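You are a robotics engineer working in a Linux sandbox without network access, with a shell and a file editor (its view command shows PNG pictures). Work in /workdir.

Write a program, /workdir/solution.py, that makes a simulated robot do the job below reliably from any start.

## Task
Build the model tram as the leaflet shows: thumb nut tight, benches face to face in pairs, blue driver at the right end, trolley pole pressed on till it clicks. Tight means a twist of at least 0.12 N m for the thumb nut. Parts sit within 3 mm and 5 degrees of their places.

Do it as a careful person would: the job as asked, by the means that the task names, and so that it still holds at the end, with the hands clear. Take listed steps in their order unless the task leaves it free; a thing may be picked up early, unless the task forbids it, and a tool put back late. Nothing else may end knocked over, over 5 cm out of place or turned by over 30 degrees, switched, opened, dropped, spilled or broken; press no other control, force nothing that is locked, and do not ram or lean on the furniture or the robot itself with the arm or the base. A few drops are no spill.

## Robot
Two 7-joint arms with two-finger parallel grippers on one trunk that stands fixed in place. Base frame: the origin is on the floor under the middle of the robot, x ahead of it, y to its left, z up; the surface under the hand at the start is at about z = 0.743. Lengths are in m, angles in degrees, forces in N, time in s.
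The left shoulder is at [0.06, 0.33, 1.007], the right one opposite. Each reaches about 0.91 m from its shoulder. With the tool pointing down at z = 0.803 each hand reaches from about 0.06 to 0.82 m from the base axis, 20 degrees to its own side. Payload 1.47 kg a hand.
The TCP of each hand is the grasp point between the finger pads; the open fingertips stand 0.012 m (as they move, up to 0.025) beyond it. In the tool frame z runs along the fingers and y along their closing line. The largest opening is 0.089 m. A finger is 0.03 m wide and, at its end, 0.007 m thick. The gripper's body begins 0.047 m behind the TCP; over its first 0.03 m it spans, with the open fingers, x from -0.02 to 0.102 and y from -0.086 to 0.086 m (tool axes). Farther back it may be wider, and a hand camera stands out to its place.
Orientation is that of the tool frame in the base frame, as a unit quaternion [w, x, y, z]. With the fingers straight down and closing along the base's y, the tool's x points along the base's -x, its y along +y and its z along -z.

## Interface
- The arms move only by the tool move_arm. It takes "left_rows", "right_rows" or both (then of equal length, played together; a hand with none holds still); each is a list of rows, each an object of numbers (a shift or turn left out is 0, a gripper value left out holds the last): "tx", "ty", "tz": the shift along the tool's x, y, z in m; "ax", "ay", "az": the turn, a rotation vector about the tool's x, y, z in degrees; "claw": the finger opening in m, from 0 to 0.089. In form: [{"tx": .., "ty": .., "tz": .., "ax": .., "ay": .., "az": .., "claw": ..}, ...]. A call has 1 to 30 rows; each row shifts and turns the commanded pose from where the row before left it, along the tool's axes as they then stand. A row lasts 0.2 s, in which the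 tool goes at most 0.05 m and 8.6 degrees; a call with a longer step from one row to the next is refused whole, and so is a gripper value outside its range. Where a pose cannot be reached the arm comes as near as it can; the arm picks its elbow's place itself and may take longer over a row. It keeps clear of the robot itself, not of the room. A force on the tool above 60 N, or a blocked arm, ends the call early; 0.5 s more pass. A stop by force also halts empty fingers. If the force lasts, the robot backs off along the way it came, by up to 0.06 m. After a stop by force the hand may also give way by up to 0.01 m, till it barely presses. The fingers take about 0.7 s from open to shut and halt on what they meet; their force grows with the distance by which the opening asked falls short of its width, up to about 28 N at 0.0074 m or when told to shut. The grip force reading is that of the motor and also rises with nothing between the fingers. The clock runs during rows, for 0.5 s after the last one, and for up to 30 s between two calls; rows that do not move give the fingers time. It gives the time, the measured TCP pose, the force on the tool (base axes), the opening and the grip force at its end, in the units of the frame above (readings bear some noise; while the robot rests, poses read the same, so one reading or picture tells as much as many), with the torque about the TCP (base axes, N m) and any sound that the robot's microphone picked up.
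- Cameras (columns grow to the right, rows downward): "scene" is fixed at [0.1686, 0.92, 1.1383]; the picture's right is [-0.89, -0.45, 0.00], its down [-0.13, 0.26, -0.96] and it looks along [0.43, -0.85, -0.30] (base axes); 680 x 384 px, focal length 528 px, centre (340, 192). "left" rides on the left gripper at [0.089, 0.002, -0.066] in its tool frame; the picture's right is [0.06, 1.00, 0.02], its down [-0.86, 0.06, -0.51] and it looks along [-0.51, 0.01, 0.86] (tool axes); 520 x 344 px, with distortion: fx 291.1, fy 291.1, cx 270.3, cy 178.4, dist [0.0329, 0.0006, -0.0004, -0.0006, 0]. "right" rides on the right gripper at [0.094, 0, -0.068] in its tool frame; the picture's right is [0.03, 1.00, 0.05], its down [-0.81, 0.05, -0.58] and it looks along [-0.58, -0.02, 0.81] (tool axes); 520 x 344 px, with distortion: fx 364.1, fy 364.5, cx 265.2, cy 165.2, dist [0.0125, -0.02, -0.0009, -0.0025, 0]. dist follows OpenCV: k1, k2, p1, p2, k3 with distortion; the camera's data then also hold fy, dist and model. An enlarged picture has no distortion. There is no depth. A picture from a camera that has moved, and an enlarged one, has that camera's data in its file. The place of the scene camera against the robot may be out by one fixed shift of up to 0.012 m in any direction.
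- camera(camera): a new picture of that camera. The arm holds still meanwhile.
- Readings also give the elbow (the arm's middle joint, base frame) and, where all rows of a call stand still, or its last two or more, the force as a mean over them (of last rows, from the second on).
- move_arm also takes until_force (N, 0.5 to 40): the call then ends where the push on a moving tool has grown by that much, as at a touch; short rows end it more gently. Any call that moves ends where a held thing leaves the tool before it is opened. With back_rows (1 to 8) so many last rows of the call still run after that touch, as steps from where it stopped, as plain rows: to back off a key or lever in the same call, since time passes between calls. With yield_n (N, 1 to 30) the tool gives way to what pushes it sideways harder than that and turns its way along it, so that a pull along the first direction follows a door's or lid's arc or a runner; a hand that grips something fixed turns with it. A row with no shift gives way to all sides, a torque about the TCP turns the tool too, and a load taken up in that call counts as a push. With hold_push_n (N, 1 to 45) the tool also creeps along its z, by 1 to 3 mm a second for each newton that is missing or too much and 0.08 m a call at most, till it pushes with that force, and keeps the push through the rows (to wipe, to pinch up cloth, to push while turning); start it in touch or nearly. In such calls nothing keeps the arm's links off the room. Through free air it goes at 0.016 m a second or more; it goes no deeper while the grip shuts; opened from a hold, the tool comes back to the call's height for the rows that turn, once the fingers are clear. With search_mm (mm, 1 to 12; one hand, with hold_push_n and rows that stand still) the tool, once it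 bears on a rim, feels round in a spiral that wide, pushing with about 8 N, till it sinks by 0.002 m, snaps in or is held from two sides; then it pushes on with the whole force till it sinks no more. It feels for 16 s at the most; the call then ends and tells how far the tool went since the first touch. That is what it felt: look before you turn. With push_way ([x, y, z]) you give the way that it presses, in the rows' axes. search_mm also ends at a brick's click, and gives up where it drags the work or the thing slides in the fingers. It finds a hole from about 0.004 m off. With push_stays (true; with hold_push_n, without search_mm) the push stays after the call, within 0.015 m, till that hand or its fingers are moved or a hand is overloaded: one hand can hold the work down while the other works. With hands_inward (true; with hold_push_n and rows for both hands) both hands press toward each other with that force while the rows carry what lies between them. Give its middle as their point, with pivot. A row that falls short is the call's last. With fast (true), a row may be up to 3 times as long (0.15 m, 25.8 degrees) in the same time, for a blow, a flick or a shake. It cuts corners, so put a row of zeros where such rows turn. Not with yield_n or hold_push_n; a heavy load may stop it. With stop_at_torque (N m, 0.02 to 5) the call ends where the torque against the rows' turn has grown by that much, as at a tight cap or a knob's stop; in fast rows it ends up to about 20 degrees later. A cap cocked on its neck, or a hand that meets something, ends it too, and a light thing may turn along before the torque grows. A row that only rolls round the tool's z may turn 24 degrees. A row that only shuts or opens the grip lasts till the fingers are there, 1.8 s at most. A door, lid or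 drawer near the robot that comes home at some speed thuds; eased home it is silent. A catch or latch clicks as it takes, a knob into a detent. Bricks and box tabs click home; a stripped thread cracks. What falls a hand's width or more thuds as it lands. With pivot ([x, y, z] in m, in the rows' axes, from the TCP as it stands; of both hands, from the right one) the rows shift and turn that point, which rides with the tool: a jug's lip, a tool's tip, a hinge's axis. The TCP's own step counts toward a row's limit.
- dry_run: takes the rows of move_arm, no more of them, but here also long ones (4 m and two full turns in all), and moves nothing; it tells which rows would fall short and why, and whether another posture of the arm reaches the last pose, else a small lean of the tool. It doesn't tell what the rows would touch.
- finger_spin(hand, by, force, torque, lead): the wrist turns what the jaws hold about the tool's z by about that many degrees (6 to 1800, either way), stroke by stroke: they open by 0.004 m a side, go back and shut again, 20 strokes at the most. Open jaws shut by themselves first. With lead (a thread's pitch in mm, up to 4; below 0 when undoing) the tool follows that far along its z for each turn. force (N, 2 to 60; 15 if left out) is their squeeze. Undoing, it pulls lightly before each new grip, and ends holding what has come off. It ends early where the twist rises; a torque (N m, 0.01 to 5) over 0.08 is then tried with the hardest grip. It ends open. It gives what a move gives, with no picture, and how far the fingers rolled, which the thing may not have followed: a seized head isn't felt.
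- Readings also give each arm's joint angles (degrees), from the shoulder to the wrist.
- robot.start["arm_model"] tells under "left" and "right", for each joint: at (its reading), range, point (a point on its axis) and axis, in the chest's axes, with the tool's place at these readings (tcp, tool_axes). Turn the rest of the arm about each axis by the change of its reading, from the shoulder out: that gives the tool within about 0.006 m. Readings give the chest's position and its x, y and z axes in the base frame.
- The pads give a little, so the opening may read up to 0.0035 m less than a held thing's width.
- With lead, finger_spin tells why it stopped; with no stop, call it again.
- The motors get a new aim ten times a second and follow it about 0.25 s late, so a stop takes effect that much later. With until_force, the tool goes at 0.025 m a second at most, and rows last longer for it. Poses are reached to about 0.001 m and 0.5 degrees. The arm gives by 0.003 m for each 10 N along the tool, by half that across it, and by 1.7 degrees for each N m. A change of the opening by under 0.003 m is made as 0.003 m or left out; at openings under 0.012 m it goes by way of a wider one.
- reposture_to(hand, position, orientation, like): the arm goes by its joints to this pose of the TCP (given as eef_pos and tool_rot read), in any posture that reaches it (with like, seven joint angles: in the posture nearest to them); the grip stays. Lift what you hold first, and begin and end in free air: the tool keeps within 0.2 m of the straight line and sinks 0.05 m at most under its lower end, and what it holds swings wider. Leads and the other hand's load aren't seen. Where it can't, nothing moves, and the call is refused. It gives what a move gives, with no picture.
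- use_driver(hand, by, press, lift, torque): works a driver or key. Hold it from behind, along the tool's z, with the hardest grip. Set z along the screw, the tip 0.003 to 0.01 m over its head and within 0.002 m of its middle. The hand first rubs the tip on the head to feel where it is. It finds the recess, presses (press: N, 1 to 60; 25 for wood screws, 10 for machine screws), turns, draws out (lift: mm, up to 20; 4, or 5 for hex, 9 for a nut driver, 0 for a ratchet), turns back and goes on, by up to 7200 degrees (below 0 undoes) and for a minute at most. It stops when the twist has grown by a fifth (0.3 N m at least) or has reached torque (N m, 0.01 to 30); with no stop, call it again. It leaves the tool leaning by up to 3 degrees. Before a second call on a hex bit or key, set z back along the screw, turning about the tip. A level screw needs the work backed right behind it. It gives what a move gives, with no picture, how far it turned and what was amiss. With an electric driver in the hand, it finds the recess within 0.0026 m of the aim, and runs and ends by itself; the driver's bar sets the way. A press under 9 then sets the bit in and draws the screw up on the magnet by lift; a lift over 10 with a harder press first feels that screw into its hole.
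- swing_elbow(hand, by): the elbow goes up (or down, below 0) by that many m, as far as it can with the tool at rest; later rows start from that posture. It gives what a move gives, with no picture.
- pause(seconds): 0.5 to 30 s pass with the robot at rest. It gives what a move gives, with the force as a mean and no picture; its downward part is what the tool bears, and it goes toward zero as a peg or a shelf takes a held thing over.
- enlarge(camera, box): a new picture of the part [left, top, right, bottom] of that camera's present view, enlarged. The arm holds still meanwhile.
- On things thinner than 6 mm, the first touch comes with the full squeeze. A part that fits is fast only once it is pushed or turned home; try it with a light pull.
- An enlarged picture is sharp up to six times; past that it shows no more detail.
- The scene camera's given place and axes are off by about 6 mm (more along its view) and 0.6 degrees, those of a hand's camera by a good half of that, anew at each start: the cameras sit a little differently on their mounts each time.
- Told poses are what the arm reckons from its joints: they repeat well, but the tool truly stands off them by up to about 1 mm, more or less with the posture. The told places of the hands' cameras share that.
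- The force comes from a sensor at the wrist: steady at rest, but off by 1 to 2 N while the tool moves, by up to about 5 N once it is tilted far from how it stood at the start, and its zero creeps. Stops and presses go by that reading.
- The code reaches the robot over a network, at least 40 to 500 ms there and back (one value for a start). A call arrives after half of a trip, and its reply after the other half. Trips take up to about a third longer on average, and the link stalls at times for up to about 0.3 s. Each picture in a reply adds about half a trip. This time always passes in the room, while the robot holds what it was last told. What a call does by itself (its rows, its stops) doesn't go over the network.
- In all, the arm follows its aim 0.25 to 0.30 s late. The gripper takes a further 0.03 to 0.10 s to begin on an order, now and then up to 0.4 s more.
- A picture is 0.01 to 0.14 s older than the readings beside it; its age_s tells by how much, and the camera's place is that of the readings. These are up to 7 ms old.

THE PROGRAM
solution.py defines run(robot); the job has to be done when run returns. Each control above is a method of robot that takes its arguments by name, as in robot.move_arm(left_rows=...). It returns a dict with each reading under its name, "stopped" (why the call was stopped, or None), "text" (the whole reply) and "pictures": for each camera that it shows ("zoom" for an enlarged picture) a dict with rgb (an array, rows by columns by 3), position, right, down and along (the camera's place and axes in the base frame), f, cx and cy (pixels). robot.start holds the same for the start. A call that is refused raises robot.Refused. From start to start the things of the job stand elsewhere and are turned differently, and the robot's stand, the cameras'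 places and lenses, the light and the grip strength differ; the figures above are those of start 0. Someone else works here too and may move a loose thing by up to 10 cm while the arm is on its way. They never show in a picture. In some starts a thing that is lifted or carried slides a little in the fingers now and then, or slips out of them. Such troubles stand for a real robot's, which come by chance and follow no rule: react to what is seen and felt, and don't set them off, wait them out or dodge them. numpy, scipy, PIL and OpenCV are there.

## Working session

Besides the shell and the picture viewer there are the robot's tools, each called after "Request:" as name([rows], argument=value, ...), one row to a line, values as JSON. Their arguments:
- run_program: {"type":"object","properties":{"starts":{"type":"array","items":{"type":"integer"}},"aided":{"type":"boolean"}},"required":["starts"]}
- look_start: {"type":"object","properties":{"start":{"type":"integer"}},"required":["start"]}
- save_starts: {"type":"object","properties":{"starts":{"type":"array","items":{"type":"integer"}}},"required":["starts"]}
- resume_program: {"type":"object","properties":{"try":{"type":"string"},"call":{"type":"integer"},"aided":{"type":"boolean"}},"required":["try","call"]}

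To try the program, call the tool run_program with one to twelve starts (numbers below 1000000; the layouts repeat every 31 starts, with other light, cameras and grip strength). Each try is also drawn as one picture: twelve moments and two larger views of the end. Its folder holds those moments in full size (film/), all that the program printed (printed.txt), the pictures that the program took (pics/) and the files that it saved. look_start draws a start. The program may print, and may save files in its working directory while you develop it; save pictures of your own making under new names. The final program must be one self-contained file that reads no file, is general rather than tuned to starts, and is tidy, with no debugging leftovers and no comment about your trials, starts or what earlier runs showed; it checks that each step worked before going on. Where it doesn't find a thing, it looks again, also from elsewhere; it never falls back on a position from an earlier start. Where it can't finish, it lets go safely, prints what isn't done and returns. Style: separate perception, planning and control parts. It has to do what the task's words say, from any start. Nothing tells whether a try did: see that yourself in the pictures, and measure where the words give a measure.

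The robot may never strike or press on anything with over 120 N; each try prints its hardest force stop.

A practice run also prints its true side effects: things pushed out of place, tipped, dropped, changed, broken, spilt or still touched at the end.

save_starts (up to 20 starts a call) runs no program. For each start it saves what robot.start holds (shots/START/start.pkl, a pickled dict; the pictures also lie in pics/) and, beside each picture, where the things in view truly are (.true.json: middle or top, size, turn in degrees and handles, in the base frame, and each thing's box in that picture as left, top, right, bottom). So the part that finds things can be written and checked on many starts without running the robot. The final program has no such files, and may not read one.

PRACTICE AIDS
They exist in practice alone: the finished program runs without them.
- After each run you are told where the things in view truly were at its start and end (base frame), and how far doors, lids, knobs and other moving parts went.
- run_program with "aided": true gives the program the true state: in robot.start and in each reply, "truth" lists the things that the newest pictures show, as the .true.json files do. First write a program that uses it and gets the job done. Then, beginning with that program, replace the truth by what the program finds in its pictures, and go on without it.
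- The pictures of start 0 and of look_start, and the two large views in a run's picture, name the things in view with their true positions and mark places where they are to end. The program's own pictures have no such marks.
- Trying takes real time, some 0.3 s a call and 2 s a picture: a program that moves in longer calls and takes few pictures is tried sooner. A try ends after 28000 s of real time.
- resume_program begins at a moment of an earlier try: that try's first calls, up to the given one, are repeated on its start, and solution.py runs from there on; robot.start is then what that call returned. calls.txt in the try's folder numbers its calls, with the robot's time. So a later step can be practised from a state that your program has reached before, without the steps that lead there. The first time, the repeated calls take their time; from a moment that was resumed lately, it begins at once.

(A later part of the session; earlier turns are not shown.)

```bash
cd /workdir && wc -l src/*.py && cat src/f_plan.py
```

```text
   260 src/a_geometry.py
   339 src/b_kit.py
   253 src/c_fit.py
   379 src/d_detect.py
    96 src/d_fallen.py
   174 src/e_reach.py
   575 src/f_plan.py
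   257 src/g_control.py
   325 src/h_eyes.py
   270 src/i_hands.py
   171 src/j_job.py
  3099 total


# ======================================================================================
# Planning: grips, places to set things down, handovers and viewpoints
# ======================================================================================

SPREAD = 14.0
BACKED_OFF = shift(z=-45)


class World:
    """What is believed of the table: the loose things on it, and the parts built in, by seat name."""

    def __init__(self, table):
        self.table, self.loose, self.model = table, [], {}
        self.reserved, self.unchecked = [], []

    def bodies(self, but=None):
        return [body for body in [*self.loose, *self.model.values(), self.table.leaflet] if body and body is not but]

    def known(self, but=None):
        return [body for body in self.bodies(but) if body.kind != 'stray']

    def terrain(self, but=None):
        return Terrain(self.table, self.bodies(but))

    def of_kind(self, kind):
        return [body for body in self.loose if body.kind == kind]

    def movable(self):
        return [body for body in self.loose if body.kind not in FIXTURES]

    def is_on_model(self, body):
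        plinth = self.model['plinth']
        return (np.abs(apply(inv(plinth.pose), body.hull)[:, :2]) < plinth.shape.high[:2] - 2).all(1).any()

    def left_to_build(self, kind):
        return COUNTS[kind] - sum(body.kind == kind for body in self.model.values())

    def is_short_of(self, kind):
        return kind != 'full rack' and len(self.of_kind(kind)) < self.left_to_build(kind)

    def note(self, new):
        """Takes in a body that was seen, in place of any stray or smaller part that stood for it."""
        def stood_for_it(body):
            if body.kind == 'stray':
                return norm((body.middle - new.middle)[:2]) < body.shape.radius
            are_parts = body.kind not in FIXTURES and new.kind not in FIXTURES
            return new.is_same(body) or are_parts and body.shape.radius < new.shape.radius and body.penetrates(new)

        self.loose = [body for body in self.loose if not stood_for_it(body)] + [new]

    def _with_rack(self, bodies):
        """Some bodies and, where one is the rack or stands in it, the rack and all that is in it."""
        def is_at(body, others):
            return any(norm((other.middle - body.middle)[:2]) < 30 for other in others)

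        racks = [rack for rack in self.of_kind('rack') if is_at(rack, bodies)]
        return [body for body in self.loose if body in bodies or is_at(body, racks)]

    def forget(self, lost):
        gone = self._with_rack([lost])
        self.loose = [body for body in self.loose if body not in gone]

    def distrust(self, bodies):
        """Keeps some loose parts only as things in the way, till they are recognised anew; returns them."""
        unsure = self._with_rack(bodies)
        self.loose = [Body('stray', body.pose, body.shape) if body in unsure else body for body in self.loose]
        return bodies

    def place_of(self, seat):
        return self.model[seat.base].pose @ seat.pose

    def fill(self, seat):
        self.model[seat.name] = Body(seat.kind, self.place_of(seat))

    def loosen(self, seat):
        """Counts a part that was built in as a loose one again, and returns it."""
        part = self.model.pop(seat.name)
        part.examined = True
        self.loose.append(part)
        return part

    def doubt_model(self):
        """Asks for a new look at the parts that could have been knocked out of their seats."""
        self.unchecked = [seat for seat in SEATS if seat.name in self.model and SECURED_BY.get(seat.kind) not in self.model]

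    def assembly(self, name, whole=False, but=None):
        """A part joined with those that sit on it, or with the whole model; and all other bodies."""
        base = self.model[name]
        names = [name, *[seat.name for seat in SEATS if whole or seat.base == name]]
        parts = [part for key, part in self.model.items() if key in names and part is not but]
        shape = Assembly([part.at(inv(base.pose) @ part.pose) for part in parts])
        return Body(base.kind, base.pose, shape), [body for body in self.known() if body not in parts]

    def move_model(self, part, pose):
        """Moves the whole model so that one of its parts gets a pose."""
        change = pose @ inv(part.pose)
        for body in self.model.values():
            body.pose = change @ body.pose


@dataclass
class Grips:
    """Tool poses in a part's frame, with the width held and a cost for each."""
    poses: np.ndarray
    widths: np.ndarray
    costs: np.ndarray

    def best(self, more_costs, count=None):
        """Some of the grips that stay possible with more costs, the cheapest first."""
        costs = self.costs + more_costs
        kept = cheapest(costs, count)
        return Grips(self.poses[kept], self.widths[kept], costs[kept])


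@dataclass
class Plan:
    """An arm takes a body with a grip and brings it to its seat (ending) or to a goal: a free spot or the other hand.

    In a 'rough' manner the body may turn in the fingers; 'pushing' or 'dragging', they stay shut behind it or on it."""
    cost: float
    side: str
    body: Body
    grip: np.ndarray
    width: float
    goal: np.ndarray = None
    ending: np.ndarray = None
    onward: 'Plan' = None
    manner: str = 'exact'

    @property
    def tool(self):
        return self.body.pose @ self.grip


@functools.cache
def moving_grips(kind):
    """Grips from all around a part's pinches in which only the pads touch it."""
    shape, found = SHAPES[kind], []
    for point, axis, width in PINCHES[kind]:
        frame = shift(*point)
        along = unit(np.cross(axis, np.cross(axis, Z if abs(axis[2]) < 0.8 else Y)))
        frame[:3, :3] = np.c_[np.cross(axis, along), axis, along]
        hands = [hand_at(width + extra).shape for extra in (1, SPREAD)]
        is_small = width < 10 or shape.radius < 25
        asides, depths = ((0, -8, 8, -12.5, 12.5), (2, 3.5, 6, 10)) if is_small else ((0, -8, 8), (3, 6, 10))
        for lean, flip, depth, aside in itertools.product(range(0, 360, 15), (0, 180), depths, asides):
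            grip = frame @ turn(Y * lean) @ turn(Z * flip) @ shift(aside, 0, depth - tip_length(width))
            points = apply(inv(grip), shape.skin)
            points = points[points[:, 2] < 26]
            if all(hand.distance(points).min() > 0.1 for hand in hands):
                lever = norm((point - shape.middle)[:2])
                found.append((grip, width, 6 / depth + abs(aside) / 8 + lever / 30 + (6 if width == 6 else 0)))
    return Grips(*map(np.array, zip(*found)))


def rough_grips(body):
    """Grips from above across whatever a part shows there; it turns in the fingers as they close."""
    axes, found = np.array([axis for _, axis, _ in PINCHES[body.kind]]), []
    for yaw, lean, aside in itertools.product(range(0, 360, 15), (0, -25, 25), (0, -9, 9)):
        frame = inv(body.pose) @ shift(*body.middle) @ turn(Z * yaw) @ turn(Y * lean) @ DOWN @ shift(aside)
        points = apply(inv(frame), body.shape.skin)
        between = points[np.abs(points[:, 0]) < 16]
        low, high = between.min(0), between.max(0)
        width, askew = np.ceil(high[1] - low[1]) - 5, np.sqrt(1.001 - (axes @ frame[:3, 1]) ** 2).min()
        for share in (0.35, 0.5, 0.65, 0.8) if width < 70 else ():
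            depth = min(30, share * (high[2] - low[2]))
            grip = frame @ shift(0, (low[1] + high[1]) / 2, low[2] + depth - tip_length(0.7 * width))
            found.append((grip, max(width, 2), 8 * askew + 3 / share + abs(aside) / 6))
    return Grips(*map(np.array, zip(*found)))


@functools.cache
def seating_grips(kind):
    """The grips with which a part can be built in, and for each the part's pose against its seat."""
    tip, width = SEATING_GRIPS[kind]
    found = [(likeness @ shift(*tip) @ turn(Z * flip) @ DOWN @ shift(z=-tip_length(width)), width, 0.0, inv(likeness))
             for flip in (0, 180) for likeness in likenesses(kind)]
    *grips, endings = map(np.array, zip(*found))
    return Grips(*grips), endings


@functools.cache
def handover_costs(kind):
    """For each moving grip and each seating grip, a cost for how narrowly the two hands miss each other."""
    grips, (seatings, _) = moving_grips(kind), seating_grips(kind)
    costs = np.full((len(grips.poses), len(seatings.poses)), np.inf)
    for k, n in np.ndindex(costs.shape) if SHAPES[kind].radius > 35 else ():
        giving, taking = hand_at(round(grips.widths[k]) + 8), hand_at(seatings.widths[n] + SPREAD)
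        between = inv(seatings.poses[n]) @ grips.poses[k]
        room = min(taking.shape.distance(apply(between, giving.fingers[::3])).min(),
                   taking.shape.distance(apply(between, giving.body)).min() - 3)
        costs[k, n] = 12 / room + 2 * max(0, -between[2, 2]) if room > 2.5 else np.inf
    return costs


def entry_costs(kind, place, tools, side):
    """An arm's strain in each way of entry, given the tool's poses with the part seated; figures enter best lengthwise."""
    return np.array([Posture(place @ slanted(entry) @ inv(place) @ tools, side).strain + (rank > 0 and kind in FIGURES)
                     for rank, entry in enumerate(ENTRIES.get(kind, [()]))])


def best_entry(arm, place):
    kind = arm.load.kind
    return ENTRIES.get(kind, [()])[entry_costs(kind, place, place @ inv(arm.load.pose), arm.side).argmin()]


def lean_costs(tools):
    lean = np.degrees(np.arccos(np.clip(-tools[..., 2, 2], -1, 1)))
    return np.where((lean < 68) & (np.abs(tools[..., 2, 1]) < 0.75), lean / 20 + (lean / 50) ** 4, np.inf)


def effort(tools, side):
    """The cost of an arm's tool poses near the table: strain and lean, and infinite out of reach."""
    return Posture(tools, side).strain + lean_costs(tools)


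def edge_costs(table, points):
    """The cost of handling a part where it could roll off the table."""
    return 6 * np.clip(1 - table.edge_gap(points) / 220, 0, 1)


def barred_by_table(grips, pose, level=0.0):
    """Infinite for the grips on a part in which the hand would meet the table, else zero."""
    tools, lowest = pose @ grips.poses, np.zeros(len(grips.poses))
    for width in np.unique(grips.widths):
        some = grips.widths == width
        lowest[some] = (tools[some, 2, :3] @ hand_at(round(width)).shape.hull.T).min(1) + tools[some, 2, 3]
    return np.where(lowest > level + 0.6, 0, np.inf)


def cheapest(costs, limit=None):
    """The flat indices of the lowest finite costs, the lowest first."""
    order = np.argsort(costs, axis=None)[:limit]
    return order[np.isfinite(costs.ravel()[order])]


def in_order(costs, limit=None):
    return zip(*np.unravel_index(cheapest(costs, limit), costs.shape))


def by_cost(plans):
    return sorted(plans, key=lambda plan: plan.cost)


class Planner:
    """Finds ways to bring one loose body to its seat, or to other places on the table."""
    PUSH_GAP = 18.0

    def __init__(self, world, body, ignored=None, kept_free=()):
        others = [other for other in world.bodies(body) if other is not ignored]
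        self.world, self.body, self.kind = world, body, body.kind
        self.terrain, self.ground = Terrain(world.table, others), Terrain(world.table, [*others, *world.reserved, *kept_free])

    def _fits(self, tool, width, side):
        approach = np.array([tool, tool @ shift(z=-20), tool @ BACKED_OFF])
        return self.terrain.headroom(tool, width, side) > 0.4 \
            and self.terrain.headroom(approach, width + SPREAD, side).min() > 0.4

    def _pick_costs(self, grips, side):
        """What it costs an arm to take the body where it lies with each grip."""
        tools = self.body.pose @ grips.poses
        costs = effort(tools, side) + barred_by_table(grips, self.body.pose, self.world.table.level - 0.2)
        for k in cheapest(costs + grips.costs):
            costs[k] += 0 if self._fits(tools[k], grips.widths[k], side) else np.inf
        return costs

    def _picks(self):
        return {side: self._pick_costs(moving_grips(self.kind), side) for side in SIDES}

    def _seating_costs(self, seat, side):
        """What it costs an arm to build the part in with each seating grip."""
        place, (grips, endings) = self.world.place_of(seat), seating_grips(self.kind)
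        held = endings @ grips.poses
        room = self.terrain.headroom(shift(z=seat.depth + 25) @ place @ held, grips.widths[0], side)
        looking = Posture(shift(z=20) @ lookouts(self.world, seat)[:, None] @ held, side).strain.min(0)
        looks_outward = (seat.pose @ held)[:, 0, 0] * seat.pose[0, 3] < -40
        costs = np.maximum(looking, entry_costs(self.kind, place, place @ held, side).min(0)) + 1.5 * looks_outward
        lacks_help = self.kind == 'nut' and next(holding_down(self.world, OTHER[side]), None) is None
        return np.where((room < -20) | lacks_help, np.inf, costs)

    def direct(self, seat):
        (grips, endings), plans = seating_grips(self.kind), []
        for side in SIDES:
            costs = self._seating_costs(seat, side) + self._pick_costs(grips, side)
            plans += [Plan(costs[k], side, self.body, grips.poses[k], grips.widths[k], ending=endings[k])
                      for k in cheapest(costs, 3)]
        return by_cost(plans)

    def rough_picks(self):
        grips, plans = rough_grips(self.body), []
        for side in SIDES:
            room = self.terrain.above(apply_each(self.body.pose @ grips.poses, hand_at(19).fingers), 2)
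            costs = np.where(room > 0, grips.costs + self._pick_costs(grips, side), np.inf)
            plans += [Plan(costs[k], side, self.body, grips.poses[k], grips.widths[k], manner='rough') for k in cheapest(costs, 12)]
        return by_cost(plans)[:12:3]

    def slides(self, manner):
        """Plans in which shut fingers push or drag the body from a tight spot to one where it can be gripped."""
        body, skin, plans = self.body, apply(self.body.pose, self.body.shape.skin), []
        for yaw, distance in itertools.product(heading(body.pose[:, 0]) + np.arange(0, 360, 15), (25, 50, 75, 100, 140)):
            frame = shift(*body.middle[:2], skin[:, 2].min() + 2.5) @ turn(Z * yaw)
            steps = np.array([shift(*frame[:3, 1] * share * distance) for share in np.linspace(0, 1, 8)])
            local, goal, ways = apply(inv(frame), skin), body.at(steps[-1] @ body.pose), []
            lane = local[np.abs(local[:, 0]) < 18]
            y, z = (lane[:, 1].min() - self.PUSH_GAP, 0) if manner == 'pushing' else (6, lane[np.abs(lane[:, 1] - 6) < 10, 2].max(initial=0) + 2)
            for side, lean, flip in itertools.product(SIDES, range(-50, 51, 25), (0, 180)) if self._can_slide(skin, steps) else ():
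< truncated lines 323-355 >
...norm(grid - body.middle) / 200 + 40 / room + edge_costs(table, grid), len(turned))
        points = apply_each(poses, body.shape.skin[::3])
        free = (self.ground.above(points * (1, 1, 0) + Z * table.level, 22) > -1) & (table.edge_gap(points).min(-1) > 30) \
            & (norm(points - apply(body.pose, body.shape.skin[::3])).max(-1) > 8)
        return poses[free], costs[free]

    def moves(self, goals, goal_costs):
        """Plans that set the body down at one of some poses, which all have the same direction up."""
        plans = []
        for side in SIDES:
            near = cheapest(np.where(norm(goals[:, :3, 3] - shoulder(side)) < 830, goal_costs, np.inf), 900)
            near = np.r_[near[:100], near[100::5]]
            if not len(near):
                continue
            grips = moving_grips(self.kind)
            standing = lean_costs(goals[0] @ grips.poses) + barred_by_table(grips, goals[0], self.world.table.level)
            grips, taken = grips.best(self._picks[side] + standing, 240), set()
            tools = goals[near, None] @ grips.poses
            total = goal_costs[near, None] + grips.costs + Posture(tools, side).strain
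            for row, k in in_order(total, 1500):
                if len(taken) < 12 and not {('goal', row), ('grip', k)} & taken and self._fits(tools[row, k], grips.widths[k], side):
                    taken |= {('goal', row), ('grip', k)}
                    plans.append(Plan(total[row, k], side, self.body, grips.poses[k], grips.widths[k], goals[near[row]]))
        return by_cost(plans)

    def moves_aside(self):
        """Plans that put the body on some free spot, the same way up."""
        return self.moves(*self.spots(self.body.pose[2, :3]))

    def set_downs(self, arm):
        """Free places where an arm can stand what it holds, the best first."""
        spots = [(goals @ release, costs + cost) for up in faces(self.kind)
                 for goals, costs in [self.spots(up)] for cost, release in releases(self.kind, up)
                 if len(goals) and np.isfinite(lean_costs(goals[0] @ release @ inv(arm.load.pose)))]
        goals, costs = (np.concatenate(column) for column in zip(self.spots(self.body.pose[2, :3]), *spots))
        tools = goals @ inv(arm.load.pose)
        return (goals[k] for k in cheapest(costs + effort(tools, arm.side), 600)
                if self._fits(shift(z=8) @ tools[k], arm.width, arm.side))

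    def _onward_grips(self, seat, rank, side):
        """The grips with which an arm gets the part on from a face: to its seat, the other hand or an easier face."""
        ups = faces(self.kind)
        rests = [resting(self.kind, up, 0, np.zeros(3)) for up in ups]
        if rank == 0:
            grips, costs = seating_grips(self.kind)[0], self._seating_costs(seat, side)
        else:
            grips = moving_grips(self.kind)
            costs = (handover_costs(self.kind) + self._seating_costs(seat, OTHER[side])).min(1)
            for up, rest in zip(ups[:rank], rests):
                for cost, release in releases(self.kind, up):
                    turned = cost + lean_costs(rest @ release @ grips.poses) + barred_by_table(grips, rest @ release)
                    costs = np.minimum(costs, turned + 8 * (up[2] < 1))
        return grips.best(costs + lean_costs(rests[rank] @ grips.poses) + barred_by_table(grips, rests[rank]), 30)

    def stagings(self, seat, rank):
        """Plans that lay the body on one of its faces, at a spot from where it can be got on."""
        up, grips, picks = faces(self.kind)[rank], moving_grips(self.kind), np.minimum(*self._picks.values())
        rest, ways = resting(self.kind, up, 0, np.zeros(3)), releases(self.kind, up)
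        ways = [ways[k] for k in cheapest(np.array([
            cost + (grips.costs + picks + lean_costs(rest @ release @ grips.poses) + barred_by_table(grips, rest @ release)).min()
            for cost, release in ways]), 3)]
        goals, costs = self.spots(up)
        onward = np.full(len(goals), np.inf)
        for side in SIDES if ways else ():
            grips = self._onward_grips(seat, rank, side)
            total = grips.costs + Posture(goals[:, None] @ grips.poses, side).strain
            for row in cheapest(costs + total.min(1, initial=np.inf), 700):
                k = total[row].argmin()
                if total[row, k] < onward[row] and self._fits(goals[row] @ grips.poses[k], grips.widths[k], side):
                    onward[row] = total[row, k]
        return by_cost(plan for cost, release in ways for plan in self.moves(goals @ release, costs + cost + 1.5 * onward + 4))

    def handovers(self, seat):
        """Plans in which one hand lifts the body and the other takes it over with a seating grip."""
        grips, (seatings, endings), plans = moving_grips(self.kind), seating_grips(self.kind), []
        for giver, taker in OTHER.items():
            pairs = (grips.costs + self._picks[giver])[:, None] + handover_costs(self.kind) + self._seating_costs(seat, taker)
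            for k, n in in_order(pairs, 4):
                for cost, meeting in self._meetings(giver, grips.poses[k], taker, seatings.poses[n]):
                    onward = Plan(0, taker, self.body, seatings.poses[n], seatings.widths[n], ending=endings[n])
                    plans.append(Plan(pairs[k, n] + cost, giver, self.body, grips.poses[k], grips.widths[k], meeting,
                                      onward=onward))
        return by_cost(plans)

    def _meetings(self, giver, giving, taker, taking):
        """Poses of a part, low over free table, that both hands reach with their grips."""
        level, inward = self.world.table.level, -SIDES[taker]
        grid = np.array(list(itertools.product(range(400, 760, 40), range(-240, 280, 40), (level + 90, level + 170))))
        costs = 60 / np.clip(self.ground.free_radius(grid), 10, 80) + edge_costs(self.world.table, grid) \
            + np.abs(grid[:, 1]) / 200 + (grid[:, 2] - level) / 60
        best = np.argsort(costs)[:40]
        turned = np.array([turn(Z * yaw) @ turn(X * inward * lean) @ turn(Z * roll) @ DOWN for yaw, lean, roll in
                           itertools.product(range(-60, 61, 20), range(25, 105, 15), range(0, 360, 20))])
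        takes = np.array([shift(*spot) for spot in grid[best]])[:, None] @ turned
        parts = takes @ inv(taking)
        gives = parts @ giving
        total = costs[best, None] + Posture(takes, taker).strain + Posture(gives, giver).strain \
            + 3 * norm(takes[..., :3, 2] - unit(inward * Y - Z)) + 3 * norm(gives[..., :3, 2] + unit(inward * Y + Z))
        clear = ((total[k], parts[k]) for k in in_order(total, 400)
                 if min(self.terrain.headroom(takes[k], 40, taker), self.terrain.headroom(gives[k], 40, giver),
                        self.terrain.above(apply(parts[k], self.body.shape.skin), 22)) > 30)
        return itertools.islice(clear, 0, 30, 15)

    def plans(self, seat):
        """Plans that bring the body to its seat or nearer to it, the best first."""
        ways = [functools.partial(self.stagings, rank=rank) for rank in range(len(faces(self.kind)))]
        ways.insert(self.kind != 'pole', self.handovers)
        return (plan for way in [self.direct, *ways] for plan in way(seat))

    def makeshifts(self):
        """Plans that only change how the body lies, for when no exact grip gets at it."""
        yield from self.rough_picks()
        yield from self.slides('pushing')
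        yield from self.slides('dragging')


def next_moves(world, seat):
    """Plans toward filling a seat, in the order of preference; what lies loose on the model is dealt with first."""
    for body in sorted(filter(world.is_on_model, world.movable()), key=lambda body: -body.middle[2]):
        planner = Planner(world, body)
        yield from planner.plans(seat) if body.kind == seat.kind else planner.moves_aside() if body.pose[2, 2] > 0.99 else ()
        yield from planner.makeshifts()
    bodies = world.of_kind(seat.kind)
    yield from heapq.merge(*[Planner(world, body).plans(seat) for body in bodies], key=lambda plan: plan.cost)
    for body in bodies:
        for other in sorted(world.movable(), key=lambda other: norm(other.middle - body.middle))[1:6]:
            if any(Planner(world, body, other).plans(seat)):
                clearing = Planner(world, other, kept_free=[Body('stray', shift(*body.middle), Shape([rod(320, 1, 'wood')]))])
                yield from clearing.moves_aside()
                yield from clearing.makeshifts()
        yield from Planner(world, body).makeshifts()


def obstructing(world, seat):
    """The later seats whose parts have to come off again before an earlier one can be filled."""
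    (grips, _), place = seating_grips(seat.kind), world.place_of(seat)
    hand = Body('hand', place @ grips.poses[0], hand_at(grips.widths[0] + SPREAD).shape)
    raised = Body(seat.kind, shift(z=seat.depth) @ place)
    later = {other: world.model[other.name] for other in SEATS[SEATS.index(seat):] if other.name in world.model}
    names = {other.name for other, part in later.items() if part.penetrates(hand, 0) or raised.penetrates(part, 0)}
    return [other for other in later if {other.name, other.base} & names]


def holding_down(world, side):
    """Poses in which a shut hand bears on a corner of the plinth, clear of the other one that turns over its middle."""
    plinth, hand, terrain = world.model['plinth'], hand_at(0), world.terrain()
    leaning = np.array([turn(Z * way) @ turn(Y * lean) @ turn(Z * roll) @ DOWN for way, lean, roll in
                        itertools.product(range(0, 360, 20), (25, 35, 45, 55), range(0, 360, 30))])
    tips = [points[points[:, 2] < points[:, 2].min() + 0.1].mean(0) for points in apply_each(leaning, hand.fingers)]
    tools = np.array([shift(*corner - tip) @ pose for corner in apply(plinth.pose, PLINTH_CORNERS)
                      for tip, pose in zip(tips, leaning)])
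    points = apply_each(tools, np.vstack([hand.body, hand.wrist])) - plinth.pose[:3, 3]
    room = (norm(points[..., :2]) - np.interp(points[..., 2], (60, 130), (60, 130))).min(1)
    posture, past_other_arm = Posture(tools, side), SIDES[side] * unit(np.cross(Z, plinth.middle - shoulder(OTHER[side])))
    apart = (posture.wrist - plinth.middle) @ past_other_arm - 150
    costs = np.where((room > 0) & (apart > 0), effort(tools, side) + 20 / room.clip(1, 40) + 100 / apart.clip(1, 120), np.inf)
    return (tools[k] for k in cheapest(costs) if terrain.headroom(tools[k], 0, side, (8, 8)) > -1)


def in_the_way(body, places):
    """Whether a body lies too near each of some places of the plinth."""
    margin = {'floor': 18, 'truck': 22, 'wheelset': 22, 'tray': 10, 'peg': 10, 'stray': 10, 'leaflet': 70}.get(body.kind, 32)
    footprint = 4 * np.unique(np.rint(apply(body.pose, body.shape.skin[::2])[:, :2] / 4), axis=0)
    local = (footprint - places[:, None, :2, 3]) @ places[:, :2, :2]
    return (np.abs(local) < SHAPES['plinth'].high[:2] + margin).all(-1).any(-1)


def work_places(world, plinth):
    """The places that are worth moving the plinth to, the best first, judged by reach and by what has to be cleared."""
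    table = world.table
    moves = np.array(list(itertools.product(range(420, 700, 20), range(-200, 220, 20), range(-90, 91, 15))))
    places = np.array([plinth.pose, *[shift(x, y, table.level) @ turn(Z * (heading(plinth.pose[:, 0]) + yaw))
                                      for x, y, yaw in moves]])
    costs = np.r_[0, 3 + norm(moves[:, :2] - plinth.middle[:2]) / 150 + np.abs(moves[:, 2]) / 90]
    tools = np.array([shift(x, 0, 175) @ turn(Z * flip) @ DOWN for x in (-95, 0, 95) for flip in (0, 180)])
    strains = np.array([Posture(places[:, None] @ tools, side).strain for side in SIDES])
    costs += np.minimum(strains, 4).mean((0, 2)) * 4
    costs += np.where(np.isfinite(strains.reshape(2, -1, 3, 2).min((0, 3))).all(1), 0, 100)
    edge = table.edge_gap(apply_each(places, plinth.shape.hull)).min(-1)
    costs += np.where(edge > 20, np.interp(edge, (20, 60, 180), (4, 2, 0)), 100)
    for body in world.bodies(plinth):
        movable = body.kind not in (*FIXTURES, 'side')
        costs[1:] += in_the_way(body, places[1:]) * ((2.5 if body.shape.radius > 30 else 1.5) if movable else 1000)
    return places[cheapest(np.where(costs < costs[0], costs, np.inf))]


def plinth_moves(world, plinth):
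    """Plans toward having the plinth at a better place, which is kept free meanwhile; none once it stands well enough."""
    places = work_places(world, plinth)
    for _ in range(10):
        if len(places):
            place, places = places[:1], places[1:]
            world.reserved = [plinth_area(place[0])]
            blockers = [Planner(world, body) for body in world.loose if body is not plinth and in_the_way(body, place)[0]]
            for planner in sorted(blockers, key=lambda planner: -planner.body.shape.radius)[:1]:
                yield from planner.moves_aside()
                places = places[~in_the_way(planner.body, places)]
            yield from () if blockers else Planner(world, plinth).moves(place, np.zeros(1))


def plinth_area(pose):
    return Body('stray', pose, Shape([block(300, 150, (0, 5), 'wood')]))


def viewpoint(mount, target, distance, attitude, above_middle=0.15):
    """The tool pose of a given attitude whose camera sees a target from a distance, clear of the fingers."""
    camera = attitude @ mount
    return shift(*(target - distance * unit(camera[:3, :3] @ (0, -above_middle, 1)) - camera[:3, 3])) @ attitude


def attitude(yaw, tilt, ahead=0):
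    """A tool that points down with its camera toward yaw; tilt steepens the view, ahead leans it along x."""
    return turn(Y * -ahead) @ turn(Z * yaw) @ turn(Y * -tilt) @ DOWN


def viewpoints(terrain, arm, target, distance, yaw, tilt):
    """Reachable viewpoints for a target with room below them, the nearest to the wished one first."""
    changes = np.array(list(itertools.product(range(-180, 180, 15), (-15, 0, 15, 30), (0, 15, 30), (0, 60))))
    tools = np.array([viewpoint(arm.mount, target, distance + farther, attitude(yaw + around, tilt + steeper, ahead))
                      for around, steeper, ahead, farther in changes])
    costs = Posture(tools, arm.side).strain + norm(changes / (15, 15, 20, 60))
    return (tools[k] for k in cheapest(costs) if terrain.headroom(tools[k], arm.opening, arm.side, (22, 22)) > 14)


def lookouts(world, seat):
    """Poses of a held part, clear above the model, in which the hand's camera sees past it to its seat."""
    part = Body(seat.kind, world.place_of(seat))
    rise = max(body.hull[:, 2].max() for body in world.model.values()) + 12 - part.hull[:, 2].min()
    aside = 58 if seat.kind in ('truck', 'floor', 'roof') else 0
    return np.array([part.pose @ shift(0, end * aside, rise) for end in ENDS])


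def easiest_first(tools, side):
    return tools[cheapest(Posture(tools, side).strain + norm(tools[:, :2, 3]) / 1000)]
```

```bash
cd /workdir && cat src/j_job.py && cat dev/t41.py && cat dev/e3.py
```

```text
# ======================================================================================
# The job
# ======================================================================================

class Job:
    """Takes the leaflet's steps in their order, trying each again after a setback."""
    ROUGH_TABLE_LEVEL = 743.0

    def __init__(self, robot):
        self.robot, self.world = robot, World(Table(self.ROUGH_TABLE_LEVEL))
        self.rig = Rig(robot, self.world)
        self.eyes = Eyes(self.rig, self.world)
        self.hands = Hands(self.rig, self.eyes, self.world)
        self.failed = []

    def build(self):
        self.persist(self.look_around)
        self.persist(self.set_up_plinth)
        for seat in SEATS:
            if seat.kind == 'roof':
                self.world.doubt_model()
            self.persist(functools.partial(self.advance, seat))
        self.persist(functools.partial(self.hands.press_on, SEATS[-1]), 5)
        self.world.doubt_model()
        self.persist(self.inspect, 5)

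    def persist(self, step, tries=40):
        """Repeats a step till it tells that it is done, clearing up after each setback."""
        self.failed, pending, dead_ends = [], [], 0
        for _ in range(tries):
            try:
                if pending:
                    self.recover(pending)
                    pending = []
                if step():
                    return
            except (Setback, self.robot.Refused) as setback:
                print('Setback:', setback)
                pending.append(setback)
                dead_ends += isinstance(setback, Stuck)
            if dead_ends > 2:
                break
        raise GiveUp('a step keeps failing')

    def recover(self, setbacks):
        """Frees the hands, and looks at what may have changed."""
        first, world = setbacks[0], self.world
        lost = [(setback.kind, setback.point) for setback in setbacks if isinstance(setback, Lost)]
        unsure = [self.hands.put_away(self.rig.use(arm.side), len(setbacks) > 2) for arm in self.rig.arms.values() if arm.load]
        if len(setbacks) > 2 or isinstance(first, Changed):
            return
        if isinstance(first, Stuck):
            unsure += world.distrust(world.of_kind(first.kind))
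        elif not lost:
            unsure += world.distrust([plan.body for plan, _ in self.failed[-1:] if plan.body in world.loose])
        if world.model:
            if any(norm((point - world.model['plinth'].middle)[:2]) < 220 for _, point in lost):
                world.doubt_model()
            self.eyes.find_model()
        for kind, point in lost + [(body.kind, body.middle) for body in unsure]:
            self.eyes.search(kind, point)

    def look_around(self):
        self.eyes.get_bearings()
        self.eyes.survey()
        return True

    def find(self, kind):
        """The loose parts of a kind."""
        if not self.world.of_kind(kind):
            self.eyes.search_everywhere(kind)
        for rack in self.world.of_kind('rack'):
            self.eyes.examine(rack)
        if not self.world.of_kind(kind):
            raise Stuck(f'no {kind} can be found', kind)
        for body in self.world.of_kind(kind):
            self.eyes.examine(body)
        return self.world.of_kind(kind)

    def set_up_plinth(self):
        """One move toward having the plinth where both arms can build on it."""
        world, plinth = self.world, self.find('plinth')[0]
        if self.carry_out(plinth_moves(world, plinth)):
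            return False
        world.loose.remove(plinth)
        world.model['plinth'], world.reserved = plinth, [plinth_area(plinth.pose)]
        return True

    def inspect(self):
        for part in self.eyes.inspect_model():
            self.eyes.search(part.kind, part.middle)
        return True

    def advance(self, last):
        """One move toward having all parts up to some seat built in; tells whether there was nothing left to do."""
        self.inspect()
        seat = next((seat for seat in SEATS[:SEATS.index(last) + 1] if seat.name not in self.world.model), None)
        if seat:
            self.work_on(seat)
        return seat is None

    def work_on(self, seat):
        world = self.world
        for body in self.find(seat.kind):
            alikes = (body.at(body.pose @ likeness) for likeness in likenesses(seat.kind))
            if seat.kind not in LOOSE_HEIGHTS and any(sits_at(alike, world.place_of(seat)) for alike in alikes):
                world.loose.remove(body)
                return world.fill(seat)
        for other in obstructing(world, seat):
            world.loosen(other)
        if not self.carry_out(next_moves(world, seat), seat):
            raise Stuck(f'there is no way to get at the {seat.kind}', seat.kind)

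    def failures(self, plan):
        return sum(old.side == plan.side and norm(gap(tool, plan.tool)) < 12 for old, tool in self.failed)

    def carry_out(self, plans, seat=None):
        """Follows the first plan whose grip has not failed twice, once its part has been looked at; tells if there is one."""
        plan = next((plan for plan in plans if self.failures(plan) < 2), None)
        if plan and plan.body.examined:
            self.move(plan, seat)
        elif plan:
            self.eyes.examine(plan.body)
        return plan is not None

    def move(self, plan, seat):
        self.failed.append((plan, plan.tool))
        if plan.manner in ('pushing', 'dragging'):
            self.hands.slide(plan)
            self.eyes.search(plan.body.kind, plan.body.at(plan.goal).middle)
        elif plan.manner == 'rough':
            self.eyes.search(plan.body.kind, self.hands.put_away(self.hands.take(plan)).middle)
        else:
            self.carry(plan, seat)
            self.failed.pop()

    def carry(self, plan, seat):
        arm = self.hands.take(plan)
        if plan.onward:
            arm, plan = self.hands.hand_over(arm, plan), plan.onward
        if plan.goal is None:
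            self.hands.build_in(arm, seat, plan)
        else:
            self.hands.set_down(arm, plan)

    def finish(self):
        """Sets down what is still held, takes both hands clear and tells how the job stands."""
        for arm in sorted(self.rig.arms.values(), key=lambda arm: not arm.load):
            for attempt in range(4):
                with contextlib.suppress(Setback, self.robot.Refused):
                    if arm.load:
                        self.hands.put_away(arm, attempt > 1)
                    self.rig.park(arm)
        for arm in self.rig.arms.values():
            with contextlib.suppress(Setback, self.robot.Refused):
                self.rig.reach(arm, arm.home)
        missing = [seat.name for seat in SEATS if seat.name not in self.world.model]
        if missing or not self.rig.clicked:
            missing.append('pressing the trolley pole on')
        print('Not done: ' + ', '.join(missing) if missing else 'The tram is built.')


def run(robot):
    job = Job(robot)
    try:
        job.build()
    except GiveUp as reason:
        print('Giving up:', reason)
    job.finish()
from rv import *
def show(p): return p and f"{p.side} {p.body.kind} {p.manner} c{p.cost:.1f} lean {angle_between(p.tool[:3,2],-Z):.0f} by {(p.goal-p.body.pose)[:3,3].round()}"
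for name in ('046_start104','046_start109'):
    R=Run(name); pins=[p for p in pickle.load(open(R.dir+'/pins.pkl','rb')) if p[5]]; ns,k,s,sp,kn,r=pins[-1]; w=world_of(R.meta[ns[-1]]['state']); b=w.of_kind(k)[0]; b.pose=r[1]
    for m in ('pushing','dragging'): t=time.time(); print(name,[show(p) for p in Planner(w,b).slides(m)],round(time.time()-t))
def experiment(job):
    seat=[s for s in SEATS if s.name not in job.world.model][0]; job.eyes.doubted.add(seat.kind)
    for b in job.world.of_kind(seat.kind): b.examined=False
    job.world.doubt_model()
    job.persist(functools.partial(job.advance,seat))
```

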